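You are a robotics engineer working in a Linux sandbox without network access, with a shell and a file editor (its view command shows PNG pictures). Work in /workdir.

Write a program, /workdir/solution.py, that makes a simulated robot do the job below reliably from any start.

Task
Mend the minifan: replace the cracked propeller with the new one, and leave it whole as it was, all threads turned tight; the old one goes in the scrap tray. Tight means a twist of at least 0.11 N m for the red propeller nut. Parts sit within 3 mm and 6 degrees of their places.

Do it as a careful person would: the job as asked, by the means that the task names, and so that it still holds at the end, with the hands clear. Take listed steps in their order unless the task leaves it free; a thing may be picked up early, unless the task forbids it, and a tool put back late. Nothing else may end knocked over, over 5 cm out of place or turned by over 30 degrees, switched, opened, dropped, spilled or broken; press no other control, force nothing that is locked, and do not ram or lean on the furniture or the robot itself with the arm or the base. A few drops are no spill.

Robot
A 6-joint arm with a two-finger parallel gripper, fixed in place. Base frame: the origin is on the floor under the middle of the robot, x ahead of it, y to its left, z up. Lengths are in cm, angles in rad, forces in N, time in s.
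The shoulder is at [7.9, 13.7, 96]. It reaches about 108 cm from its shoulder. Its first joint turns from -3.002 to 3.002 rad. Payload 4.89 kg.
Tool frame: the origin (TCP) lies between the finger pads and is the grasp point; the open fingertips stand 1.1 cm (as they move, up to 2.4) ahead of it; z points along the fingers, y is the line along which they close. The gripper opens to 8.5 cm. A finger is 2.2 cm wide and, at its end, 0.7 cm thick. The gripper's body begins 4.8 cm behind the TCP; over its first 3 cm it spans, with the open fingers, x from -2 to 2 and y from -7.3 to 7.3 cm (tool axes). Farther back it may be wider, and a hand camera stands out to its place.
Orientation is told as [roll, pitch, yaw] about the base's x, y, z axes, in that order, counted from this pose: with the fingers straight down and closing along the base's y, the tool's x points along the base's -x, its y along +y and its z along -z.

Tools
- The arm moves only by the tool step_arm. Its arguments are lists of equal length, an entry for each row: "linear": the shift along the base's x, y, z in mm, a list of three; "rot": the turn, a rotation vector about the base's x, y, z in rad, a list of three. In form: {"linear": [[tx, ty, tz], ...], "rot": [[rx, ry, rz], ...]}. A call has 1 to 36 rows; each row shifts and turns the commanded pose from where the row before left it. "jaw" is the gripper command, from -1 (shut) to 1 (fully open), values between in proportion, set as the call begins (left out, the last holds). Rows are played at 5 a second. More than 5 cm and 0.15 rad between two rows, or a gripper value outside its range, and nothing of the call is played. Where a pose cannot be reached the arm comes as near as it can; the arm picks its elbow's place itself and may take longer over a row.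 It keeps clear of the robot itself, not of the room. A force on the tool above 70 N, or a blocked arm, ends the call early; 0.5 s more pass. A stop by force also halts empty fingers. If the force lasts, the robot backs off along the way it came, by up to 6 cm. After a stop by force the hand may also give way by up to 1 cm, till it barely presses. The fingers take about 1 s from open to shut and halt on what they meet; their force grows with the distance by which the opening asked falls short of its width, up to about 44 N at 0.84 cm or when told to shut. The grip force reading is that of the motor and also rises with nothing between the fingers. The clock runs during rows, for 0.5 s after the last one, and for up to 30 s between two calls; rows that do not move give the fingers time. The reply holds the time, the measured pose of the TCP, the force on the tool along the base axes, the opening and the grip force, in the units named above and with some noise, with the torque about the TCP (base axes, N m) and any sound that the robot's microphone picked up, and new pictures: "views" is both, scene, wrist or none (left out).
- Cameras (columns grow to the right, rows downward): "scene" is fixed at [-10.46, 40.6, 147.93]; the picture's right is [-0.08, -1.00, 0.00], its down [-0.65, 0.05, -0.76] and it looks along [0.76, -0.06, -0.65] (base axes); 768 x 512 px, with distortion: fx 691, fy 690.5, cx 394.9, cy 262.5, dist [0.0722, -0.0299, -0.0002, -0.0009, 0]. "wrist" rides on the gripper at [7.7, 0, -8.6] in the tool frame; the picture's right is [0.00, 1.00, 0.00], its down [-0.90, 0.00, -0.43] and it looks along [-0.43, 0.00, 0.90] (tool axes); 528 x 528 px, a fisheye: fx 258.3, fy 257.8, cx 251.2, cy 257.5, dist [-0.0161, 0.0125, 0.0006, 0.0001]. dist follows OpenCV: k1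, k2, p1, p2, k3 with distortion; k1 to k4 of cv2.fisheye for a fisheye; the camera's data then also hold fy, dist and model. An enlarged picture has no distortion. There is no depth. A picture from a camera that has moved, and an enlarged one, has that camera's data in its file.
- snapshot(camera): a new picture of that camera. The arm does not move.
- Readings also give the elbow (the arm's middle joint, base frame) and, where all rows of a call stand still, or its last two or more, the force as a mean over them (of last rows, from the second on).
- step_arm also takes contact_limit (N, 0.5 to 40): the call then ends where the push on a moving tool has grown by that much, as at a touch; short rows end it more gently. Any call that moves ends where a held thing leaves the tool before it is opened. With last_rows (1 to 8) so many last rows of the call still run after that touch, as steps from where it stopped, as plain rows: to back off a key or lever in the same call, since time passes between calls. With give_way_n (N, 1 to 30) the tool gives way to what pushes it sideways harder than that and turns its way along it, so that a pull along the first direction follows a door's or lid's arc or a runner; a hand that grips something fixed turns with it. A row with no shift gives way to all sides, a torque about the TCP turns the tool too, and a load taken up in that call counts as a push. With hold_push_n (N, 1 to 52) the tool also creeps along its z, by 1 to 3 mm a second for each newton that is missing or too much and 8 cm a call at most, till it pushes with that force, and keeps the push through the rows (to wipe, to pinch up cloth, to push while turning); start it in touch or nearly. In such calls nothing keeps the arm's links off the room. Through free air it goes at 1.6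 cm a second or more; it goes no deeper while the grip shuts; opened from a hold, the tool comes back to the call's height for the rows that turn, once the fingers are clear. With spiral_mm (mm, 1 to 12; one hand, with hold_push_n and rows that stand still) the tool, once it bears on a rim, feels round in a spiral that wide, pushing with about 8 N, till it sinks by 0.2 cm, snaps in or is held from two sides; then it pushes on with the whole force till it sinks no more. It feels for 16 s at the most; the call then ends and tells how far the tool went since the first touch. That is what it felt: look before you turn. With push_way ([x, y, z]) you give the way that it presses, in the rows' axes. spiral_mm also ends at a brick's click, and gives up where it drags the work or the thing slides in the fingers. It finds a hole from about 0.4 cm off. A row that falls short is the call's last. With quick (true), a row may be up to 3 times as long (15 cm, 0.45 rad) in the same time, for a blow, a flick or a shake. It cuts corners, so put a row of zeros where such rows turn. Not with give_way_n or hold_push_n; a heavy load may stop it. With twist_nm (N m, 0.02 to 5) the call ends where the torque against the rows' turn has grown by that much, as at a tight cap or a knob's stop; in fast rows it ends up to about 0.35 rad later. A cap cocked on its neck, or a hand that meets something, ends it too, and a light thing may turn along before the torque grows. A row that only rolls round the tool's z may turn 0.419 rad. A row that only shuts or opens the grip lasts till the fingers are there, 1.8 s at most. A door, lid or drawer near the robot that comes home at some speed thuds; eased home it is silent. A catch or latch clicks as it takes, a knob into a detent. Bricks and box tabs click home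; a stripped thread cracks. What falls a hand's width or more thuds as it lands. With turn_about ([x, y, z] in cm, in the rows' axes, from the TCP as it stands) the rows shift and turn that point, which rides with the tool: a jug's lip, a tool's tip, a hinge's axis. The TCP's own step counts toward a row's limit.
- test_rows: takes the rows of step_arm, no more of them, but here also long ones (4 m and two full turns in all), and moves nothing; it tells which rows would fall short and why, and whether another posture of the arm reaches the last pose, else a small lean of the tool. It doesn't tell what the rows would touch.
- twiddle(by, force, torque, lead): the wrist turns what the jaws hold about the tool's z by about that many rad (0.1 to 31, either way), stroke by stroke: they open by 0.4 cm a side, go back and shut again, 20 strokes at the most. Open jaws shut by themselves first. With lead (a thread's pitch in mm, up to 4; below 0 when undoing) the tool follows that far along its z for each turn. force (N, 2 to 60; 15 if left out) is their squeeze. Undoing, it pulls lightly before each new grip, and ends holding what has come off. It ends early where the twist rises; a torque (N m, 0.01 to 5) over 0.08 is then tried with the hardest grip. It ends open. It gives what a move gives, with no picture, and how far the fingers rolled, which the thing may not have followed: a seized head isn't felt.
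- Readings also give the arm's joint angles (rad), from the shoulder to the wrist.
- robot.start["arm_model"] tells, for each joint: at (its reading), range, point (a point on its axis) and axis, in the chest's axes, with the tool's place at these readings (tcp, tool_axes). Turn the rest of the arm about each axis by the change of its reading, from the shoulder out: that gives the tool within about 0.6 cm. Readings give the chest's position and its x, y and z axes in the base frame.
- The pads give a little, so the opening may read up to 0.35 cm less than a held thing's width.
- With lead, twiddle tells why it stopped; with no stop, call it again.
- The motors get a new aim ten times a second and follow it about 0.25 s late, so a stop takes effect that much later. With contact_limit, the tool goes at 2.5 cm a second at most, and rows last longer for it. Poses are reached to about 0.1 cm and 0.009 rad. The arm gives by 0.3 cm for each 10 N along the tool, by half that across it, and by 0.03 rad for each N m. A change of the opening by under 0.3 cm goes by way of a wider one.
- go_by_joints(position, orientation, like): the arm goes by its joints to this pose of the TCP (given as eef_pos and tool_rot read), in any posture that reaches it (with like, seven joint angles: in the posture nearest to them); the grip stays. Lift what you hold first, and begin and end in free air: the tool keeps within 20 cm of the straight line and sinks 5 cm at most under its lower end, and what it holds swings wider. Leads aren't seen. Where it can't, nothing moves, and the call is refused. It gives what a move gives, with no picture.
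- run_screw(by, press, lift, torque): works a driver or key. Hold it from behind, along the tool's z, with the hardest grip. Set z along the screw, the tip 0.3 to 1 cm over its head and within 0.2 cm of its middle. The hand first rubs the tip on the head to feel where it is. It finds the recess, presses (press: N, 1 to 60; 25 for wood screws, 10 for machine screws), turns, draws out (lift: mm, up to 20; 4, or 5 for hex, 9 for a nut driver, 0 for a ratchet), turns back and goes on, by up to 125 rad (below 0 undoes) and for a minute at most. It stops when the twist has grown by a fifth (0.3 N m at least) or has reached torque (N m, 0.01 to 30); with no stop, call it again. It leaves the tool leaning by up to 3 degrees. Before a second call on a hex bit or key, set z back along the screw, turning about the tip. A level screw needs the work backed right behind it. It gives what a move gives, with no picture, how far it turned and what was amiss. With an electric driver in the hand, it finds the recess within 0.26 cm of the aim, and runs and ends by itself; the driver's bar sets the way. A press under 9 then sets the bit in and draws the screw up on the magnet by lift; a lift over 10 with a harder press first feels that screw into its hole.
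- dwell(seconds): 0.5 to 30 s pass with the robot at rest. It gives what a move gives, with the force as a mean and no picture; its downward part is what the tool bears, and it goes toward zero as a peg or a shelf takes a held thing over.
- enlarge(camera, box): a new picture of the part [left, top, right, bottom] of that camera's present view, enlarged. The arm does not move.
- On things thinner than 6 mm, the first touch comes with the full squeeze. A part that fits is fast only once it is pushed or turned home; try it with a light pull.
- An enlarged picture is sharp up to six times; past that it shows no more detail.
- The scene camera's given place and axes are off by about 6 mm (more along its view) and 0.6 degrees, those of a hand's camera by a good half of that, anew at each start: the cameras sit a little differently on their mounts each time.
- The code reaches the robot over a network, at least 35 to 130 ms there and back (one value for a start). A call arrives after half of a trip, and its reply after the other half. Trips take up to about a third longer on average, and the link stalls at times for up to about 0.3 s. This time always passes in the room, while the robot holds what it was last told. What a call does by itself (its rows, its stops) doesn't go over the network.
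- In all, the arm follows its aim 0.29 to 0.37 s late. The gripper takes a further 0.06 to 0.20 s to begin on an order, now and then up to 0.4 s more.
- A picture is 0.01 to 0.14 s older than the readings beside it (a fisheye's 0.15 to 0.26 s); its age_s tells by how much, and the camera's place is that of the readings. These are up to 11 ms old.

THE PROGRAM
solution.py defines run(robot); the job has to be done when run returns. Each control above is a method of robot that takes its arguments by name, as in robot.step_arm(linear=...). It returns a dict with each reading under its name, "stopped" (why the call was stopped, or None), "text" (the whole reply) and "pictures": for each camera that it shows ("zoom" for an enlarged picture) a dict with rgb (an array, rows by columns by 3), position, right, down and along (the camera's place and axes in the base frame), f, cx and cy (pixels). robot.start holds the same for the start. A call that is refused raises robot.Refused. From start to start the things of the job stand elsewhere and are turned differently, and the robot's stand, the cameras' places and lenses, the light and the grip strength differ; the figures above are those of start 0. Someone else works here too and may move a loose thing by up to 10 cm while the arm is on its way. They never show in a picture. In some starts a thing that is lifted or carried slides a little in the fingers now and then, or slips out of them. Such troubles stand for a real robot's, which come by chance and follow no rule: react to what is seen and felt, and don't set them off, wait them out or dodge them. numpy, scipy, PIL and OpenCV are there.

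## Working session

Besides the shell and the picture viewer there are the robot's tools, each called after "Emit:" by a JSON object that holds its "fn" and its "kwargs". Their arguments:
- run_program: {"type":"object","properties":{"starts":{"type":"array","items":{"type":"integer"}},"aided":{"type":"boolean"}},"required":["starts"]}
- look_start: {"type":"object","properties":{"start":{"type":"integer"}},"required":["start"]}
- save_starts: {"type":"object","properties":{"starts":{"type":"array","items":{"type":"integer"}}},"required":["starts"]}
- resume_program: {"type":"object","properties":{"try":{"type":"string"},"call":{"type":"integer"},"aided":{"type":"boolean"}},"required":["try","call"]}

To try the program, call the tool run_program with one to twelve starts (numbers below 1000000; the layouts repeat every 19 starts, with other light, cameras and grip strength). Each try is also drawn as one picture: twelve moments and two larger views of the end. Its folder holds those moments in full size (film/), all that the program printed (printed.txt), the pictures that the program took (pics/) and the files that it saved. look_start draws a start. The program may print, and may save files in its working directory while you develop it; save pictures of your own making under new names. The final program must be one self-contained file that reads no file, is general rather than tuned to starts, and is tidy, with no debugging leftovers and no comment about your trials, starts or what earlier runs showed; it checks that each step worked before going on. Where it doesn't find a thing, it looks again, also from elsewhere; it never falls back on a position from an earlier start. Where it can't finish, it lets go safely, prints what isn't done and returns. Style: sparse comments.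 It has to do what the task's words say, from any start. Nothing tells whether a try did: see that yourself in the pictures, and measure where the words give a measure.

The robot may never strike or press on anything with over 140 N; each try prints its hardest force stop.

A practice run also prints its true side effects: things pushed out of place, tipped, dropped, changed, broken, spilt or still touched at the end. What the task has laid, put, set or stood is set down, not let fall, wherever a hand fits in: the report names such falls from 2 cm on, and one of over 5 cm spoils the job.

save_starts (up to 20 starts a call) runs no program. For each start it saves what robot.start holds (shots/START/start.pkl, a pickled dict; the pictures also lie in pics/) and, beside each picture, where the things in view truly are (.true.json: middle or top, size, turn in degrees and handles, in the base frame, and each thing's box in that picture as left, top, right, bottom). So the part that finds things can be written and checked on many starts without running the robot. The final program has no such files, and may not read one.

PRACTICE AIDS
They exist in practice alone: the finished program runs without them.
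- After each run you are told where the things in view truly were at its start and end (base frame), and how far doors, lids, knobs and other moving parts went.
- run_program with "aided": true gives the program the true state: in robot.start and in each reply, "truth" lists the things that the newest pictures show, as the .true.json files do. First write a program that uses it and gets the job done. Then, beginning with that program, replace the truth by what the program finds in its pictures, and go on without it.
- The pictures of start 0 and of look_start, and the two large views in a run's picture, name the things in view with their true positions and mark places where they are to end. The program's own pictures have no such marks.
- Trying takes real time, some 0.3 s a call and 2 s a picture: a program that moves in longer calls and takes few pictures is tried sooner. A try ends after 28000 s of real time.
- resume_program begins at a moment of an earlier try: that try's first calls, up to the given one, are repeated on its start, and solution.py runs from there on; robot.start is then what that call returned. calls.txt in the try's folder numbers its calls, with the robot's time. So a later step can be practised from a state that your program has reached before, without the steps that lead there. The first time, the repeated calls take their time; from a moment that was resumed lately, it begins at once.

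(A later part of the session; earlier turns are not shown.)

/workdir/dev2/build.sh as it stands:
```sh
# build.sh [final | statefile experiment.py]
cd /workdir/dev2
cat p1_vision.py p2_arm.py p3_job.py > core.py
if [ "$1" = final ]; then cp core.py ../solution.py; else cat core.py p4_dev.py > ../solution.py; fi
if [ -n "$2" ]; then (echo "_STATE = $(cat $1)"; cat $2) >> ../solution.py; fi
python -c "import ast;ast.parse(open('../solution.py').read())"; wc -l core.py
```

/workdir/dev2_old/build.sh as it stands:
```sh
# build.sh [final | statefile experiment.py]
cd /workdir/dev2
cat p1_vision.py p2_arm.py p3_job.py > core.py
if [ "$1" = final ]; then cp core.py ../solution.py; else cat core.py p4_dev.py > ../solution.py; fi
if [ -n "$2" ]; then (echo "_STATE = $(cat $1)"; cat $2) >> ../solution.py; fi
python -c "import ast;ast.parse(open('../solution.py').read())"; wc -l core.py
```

```bash
cd /workdir/dev2; sed -n 1,340p p3_job.py
```

```text
# ---------------------------------------------------------------- the job

SEATS = {GUARD: 3.2, NUT: 1.0, OLD: -0.9, NEW: -0.9}     # heights of the parts' tops over the shaft's tip
THREAD, PITCH = 0.6, 0.1
PIVOTS = 10.4           # the knobs of the fan's stand are this far from its axis
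TRAY_FLOOR = 0.4
STROKE = 2.8            # the hand rolls this far to either side
LEANS = (-0.6, 0.95)    # the hand can lean this far about the fingers' line before it meets the board
TIGHT = 0.16            # N m; the task asks for 0.11 at least
PRESS = 10              # N; keeps the fan from turning along with the nut
WIDE = 8.5
ATTEMPTS = 10           # in a row without getting further


def opening_for(shape):
    return shape.width + 1.6


def grip_on(shape, bite, tip=0.0):
    """The hand's pose in the frame of a thing that it holds, tipped about the fingers' line."""
    return Pose(-UP * bite) @ tipped(tip) @ Pose(UP * (finger_reach(shape.width) - max(abs(tip) - LEANS[1], 0)))


def best_rest(shape, in_hand):
    """The best tilt at which the hand can lay a thing down (inf for none), and the hand's lean for it."""
    angle = np.arctan2(in_hand.axis[0], in_hand.axis[2])
    for rest in shape.rests:
        if LEANS[0] - 0.1 < wrap(rest - angle) < LEANS[1] + 0.1:
            return abs(rest), np.clip(wrap(rest - angle), *LEANS)
    return np.inf, np.clip(-angle, *LEANS)


class Job:
    def __init__(self, robot):
        self.robot, self.arm = robot, Arm(robot)
        self.tuning = Tuning(np.zeros(6))
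        self.first_view = View(robot.start['pictures']['wrist'], self.tuning, self.arm.pose)
        self.poses = {}                 # where the things lie, as far as known
        self.placed = set()             # the parts that are where they are to end
        self.misses = []                # the hand's poses in the grasps that have just failed
        self.load = self.in_hand = None
        self.board = self.halves = self.clutter = self.fan = self.blades = None

    # ------------------------------------------------------------ seeing

    def look(self, place=None, radius=np.inf, past_load=True):
        """A wrist picture, enlarged around a place where that much fits in."""
        hand, first = self.arm.pose, self.first_view
        point = first.hand(hand.local(hand.place if place is None else place))
        half = max(44, first.picture['f'] * (radius + 1) / np.linalg.norm(point - first.camera.place))
        if half > 150:
            picture = self.robot.snapshot(camera='wrist')['pictures']['wrist']
        else:
            middle = np.clip(first.project(point), half, len(first.light) - half)
            box = [int(edge) for edge in (*(middle - half), *(middle + half))]
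            picture = self.robot.enlarge(camera='wrist', box=box)['pictures']['zoom']
        load = (self.load, hand @ self.in_hand) if self.load and past_load else None
        return View(picture, self.tuning, hand, self.arm.width, load)

    def over(self, place, height, turn=0.0, lean=0.0):
        """The hand's pose over a place, turned from its easiest yaw and leaning about the fingers' line."""
        return Pose.of(flat(place) + UP * height, self.arm.bearing(place) + turn) @ tipped(lean)

    def knob_guesses(self):
        """Places that look like the guard's knob: in the scene camera's picture, then all around."""
        height = self.first_view.hand.place[2]
        view = View(self.robot.snapshot(camera='scene')['pictures']['scene'], Tuning(np.zeros(6)))
        for bearing in (0.0, 0.9, 0.0, -0.9, None):
            guesses = candidates([view], GUARD, self.arm.pivot + [25, 0, 0], 100, np.arange(45, height, 3), 12)
            fits = ranked(fit([view], GUARD, guess, STANDING, 1.0) for guess in guesses)
            yield from (pose.place for pose, support in fits[:2] if support > 0.3)
            if bearing is not None:
                self.arm.move(self.over(self.arm.pivot + 55 * heading(bearing), height), rest=3)
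                view = self.look()

    def find_guard(self):
        """Finds the guard from above; gives its pose and the last picture."""
        for guess in self.knob_guesses():
            height, views = max(self.first_view.hand.place[2], guess[2] + 20), []
            self.arm.shift(UP * (height - self.arm.aim.place[2]), jaw=jaw(WIDE))
            out = heading(self.arm.bearing(guess))
            for offset in (12 * np.cross(out, UP) - 8 * out, -3 * out):
                self.arm.move(self.over(guess + offset, height), rest=3)
                views.append(self.look())
            for pose in candidates(views, GUARD, guess, 18, np.arange(guess[2] - 15, height - 5)):
                pose, support = fit(views, GUARD, pose, STANDING, 1.0)
                if support > 0.55:
                    return pose, views[-1]
        raise Mishap('the fan is not found')

    def survey(self):
        guard, overview = self.find_guard()
        knob = guard.place
        around = np.array([circle(radius) for radius in (14, 17, 20)]) + knob - UP * (SEATS[GUARD] + FAN.height)
        self.tuning.wood = np.nanmedian(overview.sample(overview.blueness, around))
        self.tuning.blue = np.nanmedian(overview.sample(overview.blueness, circle(1)[None] + knob))
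        views = []
        for rise, turn, lean in ((12, 0, 0), (4.5, 1.5, 0.4), (4.5, 1.5, -0.25), (4.5, 0, 0), (4.5, -1.5, -0.25),
                                 (4.5, -1.5, 0.4)):
            self.arm.move(self.over(knob, knob[2] + rise, turn, lean), rest=4)
            views.append(self.look(knob, KNOB.radius))
            knob = fit(views[-1:], KNOB, Pose(knob), LYING, 1.5)[0].place
        knob, quality = calibrate(views, knob)
        if quality < 0.6:
            self.tuning.mount = np.zeros(6)
            raise Mishap('the pictures of the knob do not agree')
        self.fan = knob - UP * SEATS[GUARD]
        self.poses = {shape: Pose(self.fan + UP * SEATS[shape]) for shape in (GUARD, NUT)}
        self.board, self.halves, self.clutter = find_board(overview, self.fan)
        for shape in (NEW, TRAY):
            pose, support = self.spot_on_board([overview], shape)
            if support > 0.55:
                self.poses[shape] = pose

    def guesses(self, views, shape, heights):
        """Upright poses near the board that look like a thing, with its bottom at some heights over it."""
        found = candidates(views, shape, self.board.place, self.halves[0] + 15,
                           self.board.place[2] + shape.height + np.array(heights), 5)
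        margin = 0 if shape is TRAY else 12
        return [pose for pose in found if abs(self.board.local(pose.place)[1]) < self.halves[1] + margin][:3]

    def spot_on_board(self, views, shape):
        fits = [fit(views, shape, guess, LYING, 1.2) for guess in self.guesses(views, shape, [0])]
        return ranked([*fits, (None, 0)])[0]

    def close_views(self, shape, pose):
        views = []
        for turn in (-0.7, 0.7):
            self.travel(self.over(pose.place, max(self.ceiling, pose(shape.points)[:, 2].max() + 6), turn))
            views.append(self.look(pose.place, shape.radius + 2))
        return views

    def inspect(self, shape, guess):
        """Fits a thing's whole pose to close views."""
        views = self.close_views(shape, guess)
        pose, support = fit_any_way_up(views, shape, guess)
        if shape is NUT and support > 0.5 and not self.on_shaft(pose):
            pose, support = fit(views, NUT, self.tell_ends(pose), LOOSE, 1.0)
        rest = min(np.abs(shape.rests), key=lambda tilt: abs(tilt - pose.tilt))
        resting = fit(views, shape, shape.rolled(pose, pose.yaw, rest * unit(pose.lean)), STANDING, 0.6)
        return resting if abs(rest - pose.tilt) < 0.4 and resting[1] > support - 0.08 else (pose, support)

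    def tell_ends(self, pose):
        """Looks for the nut's hole, since its outline hardly tells top from bottom."""
        bearing = self.arm.bearing(pose.place)
        end = max(pose, NUT.flipped(pose), key=lambda end: end.axis @ (3 * UP - heading(bearing)))
        x, y, _ = 0.05 * heading(bearing) - end.axis
        place = end.place + 0.7 * (self.ceiling - end.place[2]) * end.axis
        self.travel(Pose.of(flat(place) + UP * self.ceiling, np.arctan2(y, x)), WIDE)
        return NUT.flipped(end) if shows_hole(self.look(end.place, NUT.radius), end) else end

    def sweep(self):
        """Looks from several places along the board; gives the views so far from the second on."""
        views, height = [], max(self.ceiling, self.fan[2] + 16)
        self.lift(max(height - self.arm.aim.place[2], 0))
        stations = self.board(np.outer([-0.6, -0.2, 0.2, 0.6], [self.halves[0], 0, 0]))
        for station in sorted(stations, key=lambda place: span(place, self.arm.aim.place)):
            self.travel(self.over(station - 3 * heading(self.arm.bearing(station)), height), WIDE)
            views.append(self.look())
            if len(views) > 1:
                yield views

    def search(self, shape):
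        tried = []
        for views in self.sweep():
            fan, support = self.spot_on_board(views, FAN)
            if support > 0.4:
                self.move_fan(fan.place, 0 if shape is FAN else 0.6)
            if shape in (FAN, TRAY):
                pose, support = self.spot_on_board(views, shape)
                if support > 0.5:
                    return pose
                continue
            tops = self.fan[2] + shape.height + np.arange(-7.5, 2, 1.5)
            guesses = [*self.guesses(views, shape, [-1, 0.5, 2]),
                       *candidates(views, shape, self.fan, PIVOTS + shape.radius, tops, 2)]
            for guess, support in ranked(fit_any_way_up(views, shape, guess) for guess in guesses):
                if support > 0.4 and all(span(guess.place, place) > 1.5 for place in tried):
                    tried.append(guess.place)
                    pose, support = self.inspect(shape, guess)
                    if support > 0.58:
                        return pose
        raise Mishap(f'the {shape.name} is not found')

    def pose_of(self, shape):
        if shape not in self.poses:
            self.poses[shape] = self.search(shape)
        return self.poses[shape]

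    def confirm(self, shape):
        """Looks from here whether a thing is still where it was, and refines its pose."""
        pose = self.poses.pop(shape)
        pose, support = fit([self.look(pose(-UP * shape.depth), shape.radius + 0.3)], shape, pose, LYING, 1.0)
        if support < 0.5:
            raise Mishap(f'the {shape.name} is not where it was')
        self.poses[shape] = pose
        return pose

    def move_fan(self, place, noise):
        """Takes note of a new place of the fan and of what is on its shaft."""
        shift = flat(place - self.fan)
        if np.linalg.norm(shift) > noise:
            self.poses = {shape: pose.shifted(shift * self.on_shaft(pose)) for shape, pose in self.poses.items()}
            self.fan = self.fan + shift

    def confirm_fan(self):
        for _ in range(2):
            self.travel(self.over(self.fan, self.ceiling), WIDE)
            pose, support = fit([self.look()], FAN, Pose(self.fan), LYING, 1.2)
            if support > 0.35:
                return self.move_fan(pose.place, 0.15)
            self.search(FAN)
        raise Mishap('the fan is not seen well')

    def on_shaft(self, pose):
        return span(pose.place, self.fan) < 0.8 and pose.tilt < 0.3 and pose.place[2] > self.fan[2] - 2

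    # ------------------------------------------------------------ finding room

    @property
    def ceiling(self):
        """The height at which the hand and its load pass over everything."""
        top = max([self.fan[2] + SEATS[NUT], *(pose(shape.points)[:, 2].max() for shape, pose in self.poses.items())])
        hang = -(self.in_hand(self.load.points) @ self.arm.aim.turn[2]).min() if self.load else 0
        return max(self.fan[2] + 7.3, top + max(hang + 0.8, 3.9))

    def posts(self, besides):
        """The things around as upright posts: the middle of the top and a radius."""
        pivots = np.outer([-1, 1], self.board.turn[:, 0]) * (PIVOTS - 0.6)
        groups = [(circle(8.2, 72) + self.fan - UP * 0.6, 0.35), (pivots + self.fan - UP, 1.2), ([self.fan], 0.4),
                  ([self.fan - UP * 3.6], 2.7), ([self.fan - UP * 9.7], 7.5)]
        for shape, pose in self.poses.items():
            if shape is not besides:
                groups += [(pose(shape.points), 0.2), ([pose(-UP * shape.height)], 0.6 * shape.radius)]
        return np.vstack([np.c_[places, np.full(len(places), radius)] for places, radius in groups])

    def from_back(self, places):
        """How far some places are in front of the board's far edge."""
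        return self.halves[1] + self.board.local(places)[:, 1] * np.sign(self.board.local(self.arm.pivot)[1])

    def clearance(self, hand, shape, posts):
        """The hand's least distance, on its way in, from the posts, the board and whatever stands behind it."""
        balls = hand_balls(opening_for(shape))
        balls = np.vstack([balls + [0, 0, back, 0] for back in (0, 1.5, 3)])
        centres, radii = hand(balls[:, :3]), balls[:, 3]
        offsets = centres[:, None] - posts[:, :3]
        aside = np.maximum(span(offsets, 0) - posts[:, 3], 0)
        up = centres[:, 2] - self.board.place[2]
        behind, floor = self.from_back(centres) + 4 + 0.3 * up, np.where(radii > 1, up, np.inf)
        return np.min([np.hypot(aside, np.maximum(offsets[..., 2], 0)).min(1), behind, floor] - radii)

    def easiest(self, shape, hands, costs):
        """Of several poses, the one where the hand has room, is within reach, and is least rolled and tilted."""
        posts = self.posts(shape)
        room = np.array([min(self.clearance(hand, shape, posts), 1.2) for hand in hands])
        slack = np.array([self.arm.slack(hand(UP * 3), hand.axis) for hand in hands])
        roll = np.abs([wrap(hand.yaw - self.arm.bearing(hand.place)) for hand in hands])
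        costs = (np.array(costs) - room - 15 * np.minimum(np.minimum(room, slack), 0) + 0.25 * roll + 9 * (roll > 2.6)
                 + 1.5 * np.square([hand.tilt for hand in hands]))
        best = np.argmin(costs)
        if min(room[best], slack[best]) < -0.6:
            raise Mishap(f'the hand cannot get at the {shape.name}')
        return hands[best]

    def turns_about(self, pose):
        bearing = self.arm.bearing(pose.place)
        return [Pose.of(pose.place, bearing + turn, pose.lean) for turn in np.arange(-16, 16) * np.pi / 16]

    def grips(self, shape, pose):
        """The hand's poses that would hold a thing, each with a cost."""
        for end, bite in zip((pose, shape.flipped(pose)), shape.bites):
            for tip in (0, -0.3, 0.3, -0.45, 0.45, -0.6, 0.6, 0.8, 0.95, -1.3, 1.3, -1.6, 1.6):
                depth, cost = bite - 0.9 * abs(np.sin(tip)), min(1.5 * tip ** 2, 1.4) + 0.6 * (tip != 0)
                yield from ((turn @ grip_on(shape, depth, tip), cost) for turn in self.turns_about(end) if depth > 0.28)
        if shape.period:
            for yaw in shape.yaws(shape.period):
                # From below, only the pads' corners get past the blades to the hub.
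                end = shape.flipped(pose @ Pose.of(-0.75 * heading(yaw), yaw))
                yield from ((end @ Pose.of(np.zeros(3), half) @ grip_on(shape, 0.7), 0) for half in (0, np.pi))

    def hand_on(self, shape, pose):
        """The best way to take a thing as it lies."""
        hands, costs = [], []
        for hand, cost in self.grips(shape, pose):
            rest, _ = best_rest(shape, hand.inverse() @ pose)
            if hand.tilt < 1.1 and rest < np.inf:
                misses = sum(span(hand.place, miss.place) < 1.5 and np.sum(hand.turn * miss.turn) > 2.7
                             for miss in self.misses)
                hands.append(hand)
                costs.append(cost + 3 * rest + 3 * misses)
        if not hands:
            raise Mishap(f'the {shape.name} lies so that it cannot be taken')
        return self.easiest(shape, hands, costs)

    def hand_for(self, spot):
        """The hand's pose that lays the load on a spot; on its side, it is laid with its top toward the arm."""
        lean = tipped(best_rest(self.load, self.in_hand)[1])
        points = (lean @ self.in_hand)(self.load.points)
        grip = lean.shifted(-flat(points.mean(0)) - UP * points[:, 2].min())
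        hands, out = [turn @ grip for turn in self.turns_about(Pose(spot))], heading(self.arm.bearing(spot))
        return self.easiest(self.load, hands, [3 * max((hand @ self.in_hand).axis @ out, -0.3) for hand in hands])

    def room_at(self, shape, spots):
        """How clear of the board's edge and of other things a thing is at some spots."""
        posts = np.vstack([self.posts(shape), np.c_[self.clutter, np.zeros(len(self.clutter))], [*self.fan, PIVOTS]])
        needed = np.maximum(shape.radius, np.where(posts[:, 2] > self.board.place[2] + 7, 4.5, 3))
        return np.min([np.min(self.halves - np.abs(self.board.local(spots)[:, :2]), 1) - 2 - 0.35 * shape.radius,
                       self.from_back(spots) - shape.radius - 1,
                       np.min(span(spots[:, None], posts[:, :3]) - posts[:, 3] - needed, 1),
                       self.arm.slack(flat(spots) + UP * (self.fan[2] + 7.3)) + 0.5], 0)

    def free_spot(self, shape):
        spots = ground(self.board.place, self.halves[0], 0.7, self.board.place[2]).reshape(-1, 3)
        spots = spots[np.abs(self.board.local(spots)[:, 1]) < self.halves[1]]
        room = self.room_at(shape, spots)
        if room.max() < -1:
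            raise Mishap(f'there is no room for the {shape.name}')
        return spots[np.argmax(np.minimum(room, 4) - 0.02 * span(spots, self.arm.aim.place))]

    # ------------------------------------------------------------ handling

    def check_load(self):
        if self.load and self.arm.width < self.load.width - 0.9:
            shape, self.load = self.load, None
            raise Mishap(f'the {shape.name} slipped out of the fingers')

    def go(self, goal, step=4.5, **options):
        """Moves the hand; tells whether it came there without a touch."""
        arrived = self.arm.move(goal, step, **options)
        self.check_load()
        if not arrived and 'contact_limit' not in options:
            raise Mishap('the arm was stopped on its way')
        return arrived

    def lift(self, height, step=4.5, **options):
        return self.go(self.arm.aim.shifted(UP * height), step, **options)

    def travel(self, goal, opening=None):
```

```bash
cd /workdir/dev2; sed -n 340,660p p3_job.py; cat x6.py
```

```text
    def travel(self, goal, opening=None):
        """Goes over the top of everything to a pose and comes to rest there."""
        options = {} if self.load or opening is None else {'jaw': jaw(opening)}
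        height = max(self.ceiling, goal.place[2])
        if span(goal.place, self.arm.aim.place) > 1:
            if self.arm.aim.place[2] < self.ceiling - 0.3:
                self.lift(self.ceiling - self.arm.aim.place[2])
            if goal.place[2] < height - 0.3:
                self.go(goal.shifted(UP * (height - goal.place[2])), rest=1, **options)
        if goal.place[2] > self.ceiling - 0.3:
            self.go(goal, rest=3, **options)
        elif not self.go(goal, rest=3, contact_limit=10, **options):
            self.lift(2)
            raise Mishap('the hand met something on its way down')

    def grasp(self, shape):
        for _ in range(3):
            pose = self.pose_of(shape)
            hand = self.hand_on(shape, pose)
            self.misses.append(hand)
            self.travel(hand @ Pose(UP * 3), opening_for(shape))
            if span(self.confirm(shape).place, pose.place) < 0.7:
                break
        seen = self.poses.pop(shape)
        hand = hand.shifted(seen.place - pose.place)
        self.go(hand @ Pose(UP * 2.2))
        if not self.go(hand, 0.5, contact_limit=6) and hand.local(self.arm.pose.place)[2] > 0.25:
            self.go(hand @ Pose(UP * 3))
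            raise Mishap(f'the fingers met something over the {shape.name}')
        self.arm.grip(0)
        self.load, self.in_hand = shape, self.arm.pose.inverse() @ seen
        self.in_hand.place[1] = 0
        if abs(self.arm.width - shape.width) > 0.4:
            self.release()
            del self.poses[shape]
            raise Mishap(f'the fingers missed the {shape.name}')
        self.misses = []

    def check_slide(self):
        """Looks at the load and takes note if it has swung or slid in the fingers."""
        hand = self.arm.pose
        known = hand @ self.in_hand
        view = self.look(known.place, self.load.radius, past_load=False)
        swings = [hand @ Pose(self.in_hand.place) @ tipped(angle) @ Pose(np.zeros(3), self.in_hand.turn)
                  for angle in (0, -0.3, 0.3, -0.6, 0.6)]
        slid, support = fit([view], self.load, known, SLID, 0.8, hand.turn)
        swung, better = ranked(fit([view], self.load, swing, SWUNG, 0.8, hand.turn) for swing in swings)[0]
        if self.load is not NUT and better > max(support + 0.08, 0.6) and swung.axis @ known.axis < np.cos(0.08):
            self.in_hand = hand.inverse() @ swung
        elif support > 0.5 and np.linalg.norm(slid.place - known.place) > 0.15:
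            self.in_hand = hand.inverse() @ slid

    def release(self):
        shape, self.load = self.load, None
        self.poses[shape] = self.arm.pose @ self.in_hand
        self.arm.grip(opening_for(shape))
        self.go(self.arm.aim @ Pose(UP * 3), rest=3)

    def pull_is_resisted(self):
        """Pulls lightly at the load; comes back if it holds."""
        start = self.arm.aim
        resisted = not self.lift(0.6, 0.1, rest=2, contact_limit=3)
        if resisted:
            self.go(start)
        return resisted

    def regrip_nut(self, roll, height):
        """Takes the nut on the shaft anew, with the hand rolled that far and the nut's top at that height."""
        hand = Pose.of(flat(self.fan) + UP * height, self.arm.aim.yaw) @ grip_on(NUT, NUT.bites[0])
        self.arm.grip(opening_for(NUT))
        self.arm.move(hand)
        self.arm.roll_to(roll)
        self.arm.grip(0)
        self.in_hand = Pose(UP * (height - self.arm.pose.place[2]))
        self.check_load()

    def unscrew(self):
        top = self.arm.pose(self.in_hand.place)
        self.move_fan(top, 0)
        for stroke in range(12):
            self.regrip_nut(-STROKE, top[2] + min(stroke * PITCH * STROKE / np.pi, THREAD))
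            loosened = 0 if stroke else 1.0
            if loosened:
                self.arm.spin(loosened, 0.08, press=PRESS)
            self.arm.spin(2 * STROKE - loosened, 0.4, PITCH)
            if not self.pull_is_resisted():
                return
        self.release()
        raise Mishap('the nut does not come off')

    def fetch(self, shape):
        """Takes a thing and lifts it clear."""
        self.grasp(shape)
        pose = self.arm.pose @ self.in_hand
        points = pose(shape.points)
        overlap = PIVOTS + 1 - np.min(span(points, self.fan), initial=np.inf, where=points[:, 2] < self.fan[2])
        if self.on_shaft(pose):
            if shape is NUT:
                self.unscrew()
            self.lift(4.2 if shape.period else 1.6, 0.6)
        elif overlap > 0 and span(pose.place, self.fan) > FAN.radius:
            self.lift(0.6)
            self.go(self.arm.aim.shifted(overlap * unit(flat(pose.place - self.fan)) + UP * min(overlap, 2)), 1)
        self.lift(max(self.ceiling - self.arm.aim.place[2], 0), 3)

    def set_down(self, spot, anyhow=False):
        """Lowers the load till it bears on something, and lets go unless that is in the way."""
        self.travel(self.hand_for(spot).shifted(UP * 3.5))
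        self.check_slide()
        shape, hand = self.load, self.hand_for(spot)
        self.go(hand.shifted(UP * 3.2))
        touched = not (self.go(hand.shifted(UP * 0.8), 0.5, contact_limit=5) and self.lift(-3, 0.2, contact_limit=4))
        if not touched or not anyhow and self.arm.pose.place[2] > hand.place[2] + 1 + 0.1 * shape.radius:
            self.clutter = np.vstack([self.clutter, spot])
            raise Mishap(f'the {shape.name} did not come to stand where it should')
        self.release()
        self.poses[shape] = hand @ self.in_hand
        self.confirm(shape)

    def put_aside(self, shape):
        pose = self.pose_of(shape)
        if pose.tilt > 0.15 or self.room_at(shape, pose.place[None])[0] < -2:
            self.fetch(shape)
            self.set_down(self.free_spot(shape))

    def bring_to_fan(self, shape, turn=0.0):
        """Holds a part just over the fan, on its axis."""
        self.fetch(shape)
        self.require_upright()
        across = heading(self.arm.bearing(self.fan) + np.pi / 2)
        across *= np.sign(across @ (self.arm.aim.place - self.fan) + 1e-6)
        self.travel(self.over(self.fan + across * (FAN.radius + shape.radius + 1), self.ceiling))
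        fan, support = fit([self.look()], FAN, Pose(self.fan), LYING, 1.2)
        if support < 0.3 or span(fan.place, self.fan) > 0.6:
            raise Mishap('the fan is not where it was')
        top = self.fan + UP * (shape.height + (1.7 if shape is GUARD else 1.2))
        for last in (False, True):
            yaw = self.arm.bearing(self.fan) + self.in_hand.yaw + turn
            if shape is NEW:
                yaw += wrap(self.blades - yaw, shape.period)
            hand = Pose.of(top, yaw) @ self.in_hand.inverse()
            self.travel(hand)
            if not last:
                self.check_slide()
                self.require_upright()
        return hand

    def require_upright(self):
        if self.in_hand.tilt > 0.06:
            raise Mishap(f'the {self.load.name} hangs askew in the fingers')

    def gap(self):
        """How far the load is over its seat."""
        return self.arm.pose(self.in_hand.place)[2] - self.fan[2] - SEATS[self.load]

    def lower(self, hand, gap, step, force):
        """Lowers the load along the axis to that gap; tells whether it touched on the way."""
        drop = hand(self.in_hand.place)[2] - self.fan[2] - SEATS[self.load] - gap
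        return not self.go(hand.shifted(-UP * drop), step, contact_limit=force)

    def feel_for_shaft(self):
        self.arm.follow([self.arm.aim] * 3, hold_push_n=6, spiral_mm=4)
        self.check_load()

    def confirm_seated(self, shape, leeway):
        """Checks from two sides that a part sits upright on the fan's axis at its height."""
        seat = Pose.of(self.fan + UP * SEATS[shape], self.poses.pop(shape).yaw)
        pose, support = self.inspect(shape, seat)
        self.confirm_fan()
        if support > 0.5:
            self.poses[shape] = pose
        if (support < 0.5 or pose.tilt > 0.1 or span(pose.place, self.fan) > 0.35
                or abs(pose.place[2] - seat.place[2]) > leeway):
            raise Mishap(f'the {shape.name} is not on its seat')
        self.placed.add(shape)

    # ------------------------------------------------------------ the steps

    def nut_at_hand(self):
        """Whether the nut is seen, and has not fallen in among the blades."""
        try:
            pose = self.pose_of(NUT)
        except Mishap:
            return False
        return self.on_shaft(pose) or span(pose.place, self.fan) > FAN.radius or pose.place[2] < self.fan[2] - 6

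    def rescue_nut(self):
        if span(self.pose_of(NEW).place, self.fan) < FAN.radius:
            self.placed.discard(NEW)
            self.put_aside(NEW)
        self.put_aside(NUT)

    def uncover_old(self):
        self.put_aside(GUARD)
        if self.nut_at_hand():
            self.put_aside(NUT)
        self.confirm_fan()
        view, seat = self.look(self.fan, OLD.radius), self.fan + UP * SEATS[OLD]
        self.poses[OLD], _ = ranked(fit([view], OLD, Pose.of(seat, yaw), LYING, 1.0) for yaw in OLD.yaws(0.2))[0]
        self.blades = self.poses[OLD].yaw

    def scrap_old(self):
        tray = self.pose_of(TRAY).place
        self.fetch(OLD)
        self.travel(self.over(tray + 4 * heading(self.arm.bearing(tray)), self.ceiling))
        self.set_down(flat(self.confirm(TRAY).place) + UP * (self.board.place[2] + TRAY_FLOOR))
        self.placed.add(OLD)

    def mount_new(self):
        hand = self.bring_to_fan(NEW)
        touched = self.lower(hand, -0.8, 0.3, 6)
        if self.gap() > 0.7:
            self.feel_for_shaft()
            touched = self.lower(self.arm.aim, -0.8, 0.3, 8)
        if not touched or self.gap() > 0.7:
            raise Mishap('the new propeller does not slide onto the shaft')
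        self.release()
        self.confirm_seated(NEW, 0.3)

    def start_nut(self):
        hand = self.bring_to_fan(NUT, STROKE)
        self.lower(hand, -0.3, 0.1, 3)
        for feel in (False, True):
            if feel:
                self.lift(-1.2, 0.1, contact_limit=3)
                self.arm.spin(2 * STROKE, 0.14, about=self.arm.aim @ self.in_hand)
                self.feel_for_shaft()
            self.arm.spin(-2 * STROKE, 0.14, about=self.arm.aim @ self.in_hand, hold_push_n=4, twist_nm=0.12)
            if self.pull_is_resisted():
                self.release()
                self.poses[NUT] = Pose(self.fan + UP * (SEATS[NUT] + THREAD - PITCH))
                return self.move_fan(self.confirm(NUT).place, 0)
        raise Mishap('the nut does not catch the thread')

    def snug(self):
        """Turns on in small steps while the twist grows; tells whether the nut got tight."""
        twists = [0] * 6
        self.arm.shift(-UP * GIVE * PRESS)
        while self.arm.reading['joint angles'][6] < STROKE + 0.1 and np.mean(twists[-6:]) < TIGHT:
            if len(twists) > 28 or len(twists) > 13 and np.mean(twists[-4:]) < 0.06:
                break
            self.arm.spin(-0.03, 0.1)
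            twists.append(self.arm.twist)
        self.arm.shift(UP * GIVE * PRESS)
        return np.mean(twists[-6:]) >= TIGHT

    def tighten_nut(self):
        self.grasp(NUT)
        for _ in range(12):
            self.regrip_nut(STROKE, self.fan[2] + SEATS[NUT] + 0.15)
            if not self.arm.spin(-2 * STROKE, 0.2, PITCH, PRESS, twist_nm=0.09) and self.snug():
                self.release()
                return self.confirm_seated(NUT, 0.3)
        self.release()
        raise Mishap('the nut does not get tight')

    def mount_guard(self):
        hand = self.bring_to_fan(GUARD)
        self.lower(hand, -0.6, 0.15, 12)
        if self.gap() > 0.7 or not (self.arm.heard('snap') or self.pull_is_resisted()):
            raise Mishap('the guard does not snap onto the fan')
        self.release()
        self.confirm_seated(GUARD, 0.25)

    def free_hand(self):
        if self.load:
            self.set_down(self.free_spot(self.load), anyhow=True)

    def mend(self):
        """Does what is left of the job."""
        self.free_hand()
        if self.board is None:
            self.survey()
        if self.blades is None:
            self.uncover_old()
        if OLD not in self.placed:
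            self.scrap_old()
        if not self.nut_at_hand():
            self.rescue_nut()
        if NEW not in self.placed:
            self.pose_of(NEW)
            self.confirm_fan()
            self.mount_new()
        if NUT not in self.placed:
            self.start_nut()
            self.tighten_nut()
        if GUARD not in self.placed:
            self.mount_guard()

    def withdraw(self):
        """Sets down what the hand still holds, at worst right below, and takes the hand away."""
        self.persist(self.free_hand)
        if self.load:
            self.lift(self.board.place[2] - self.arm.aim.place[2], 0.4, contact_limit=4)
            self.release()
        if self.board is not None:
            self.travel(self.over(self.fan - 15 * heading(self.arm.bearing(self.fan)), self.ceiling + 12), WIDE)

    def persist(self, action):
        """Repeats an action till it goes through, or gets no further."""
        failures = []
        while failures.count(len(self.placed)) < ATTEMPTS:
            try:
                return action()
            except (Mishap, self.robot.Refused) as mishap:
                print(f'Trying again: {mishap}.')
                failures.append(len(self.placed))


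def run(robot):
    job = Job(robot)
    job.persist(job.mend)
    job.persist(job.withdraw)
    aims = {OLD: 'the cracked propeller is not in the scrap tray', NEW: 'the new propeller is not on',
            NUT: 'the nut is not tight', GUARD: 'the guard is not on'}
    undone = [words for shape, words in aims.items() if shape not in job.placed]
    print(f"Not done: {'; '.join(undone)}." if undone else 'The minifan is mended.')

def _truth(job, shape, tag):
    t = job.robot.snapshot(camera='wrist').get('truth', []) 
    if not any(x['name'] == _N[shape.name] for x in t): t = job.robot.snapshot(camera='scene').get('truth', [])
    U, V = np.array([1, -1, 0]) / 2 ** .5, np.array([1, 1, 0]) / 2 ** .5
    print('##', tag, [(x['name'], 'uv', _r([(x['centre'] - job.fan) @ U, (x['centre'] - job.fan) @ V], 1), x.get('centre'), x.get('tilt'), x.get('yaw')) for x in t if x['name'] in (_N[shape.name], 'desk minifan')])
def _drop(job, shape, u, v, lean=0.0, height=None, turn=0.0):
    print('######## DROP', shape.name, u, v, lean, height)
    def get():
        job.free_hand(); job.fetch(shape); job.require_upright(); return True
    if not job.persist(get): return False
    U, V = np.array([1, -1, 0]) / 2 ** .5, np.array([1, 1, 0]) / 2 ** .5
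    job.travel(job.over(job.fan + u * U + v * V, height or job.ceiling, turn, lean))
    job.arm.grip(shape.width + 1.0); job.arm.follow([job.arm.aim] * 12); job.load = None
    _truth(job, shape, 'landed')
    def back():
        job.free_hand(); job.put_aside(shape); return True
    ok = job.persist(back)
    _truth(job, shape, 'recovered' if ok else 'FAILED')
    return ok
def _fall(job, shape, u, v, height=None, lean=0.0, turn=0.0):
    print('######## FALL', shape.name, u, v, height, lean)
    def get():
        job.free_hand(); job.fetch(shape); job.require_upright(); return True
    if not job.persist(get): return False
    job.placed.discard(shape)
    U, V = np.array([1, -1, 0]) / 2 ** .5, np.array([1, 1, 0]) / 2 ** .5
    job.travel(job.over(job.fan + u * U + v * V, height or job.ceiling, turn, lean))
    job.arm.grip(shape.width + 1.0); job.arm.follow([job.arm.aim] * 12); job.load = None
    _truth(job, shape, 'landed')
    def back():
        job.free_hand()
        if shape is OLD: job.scrap_old()
        else:
            job.pose_of(NEW); job.confirm_fan(); job.mount_new()
        return True
    ok = job.persist(back)
    _truth(job, shape, 'recovered' if ok else 'FAILED')
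    return ok
def _experiment(job):
    global ATTEMPTS
    ATTEMPTS = 5
    for u, v, h, lean in ((9, -3, None, 0), (31, -2, None, 0), (26, -3, None, 0), (38, -2, None, 0), (16, -6, None, 0), (7, -2, None, 0)):
        if not _fall(job, OLD, u, v, h, lean): break
```

```bash
cd /workdir/dev2; sh build.sh; tail -5 ../solution.py
```

```text
1237 core.py
def run(robot):
    try:
        if _STATE: _experiment(_restore(_Robot(robot), _STATE))
        else: _run(_Robot(robot))
    except Exception: print(_tb.format_exc()); raise
```

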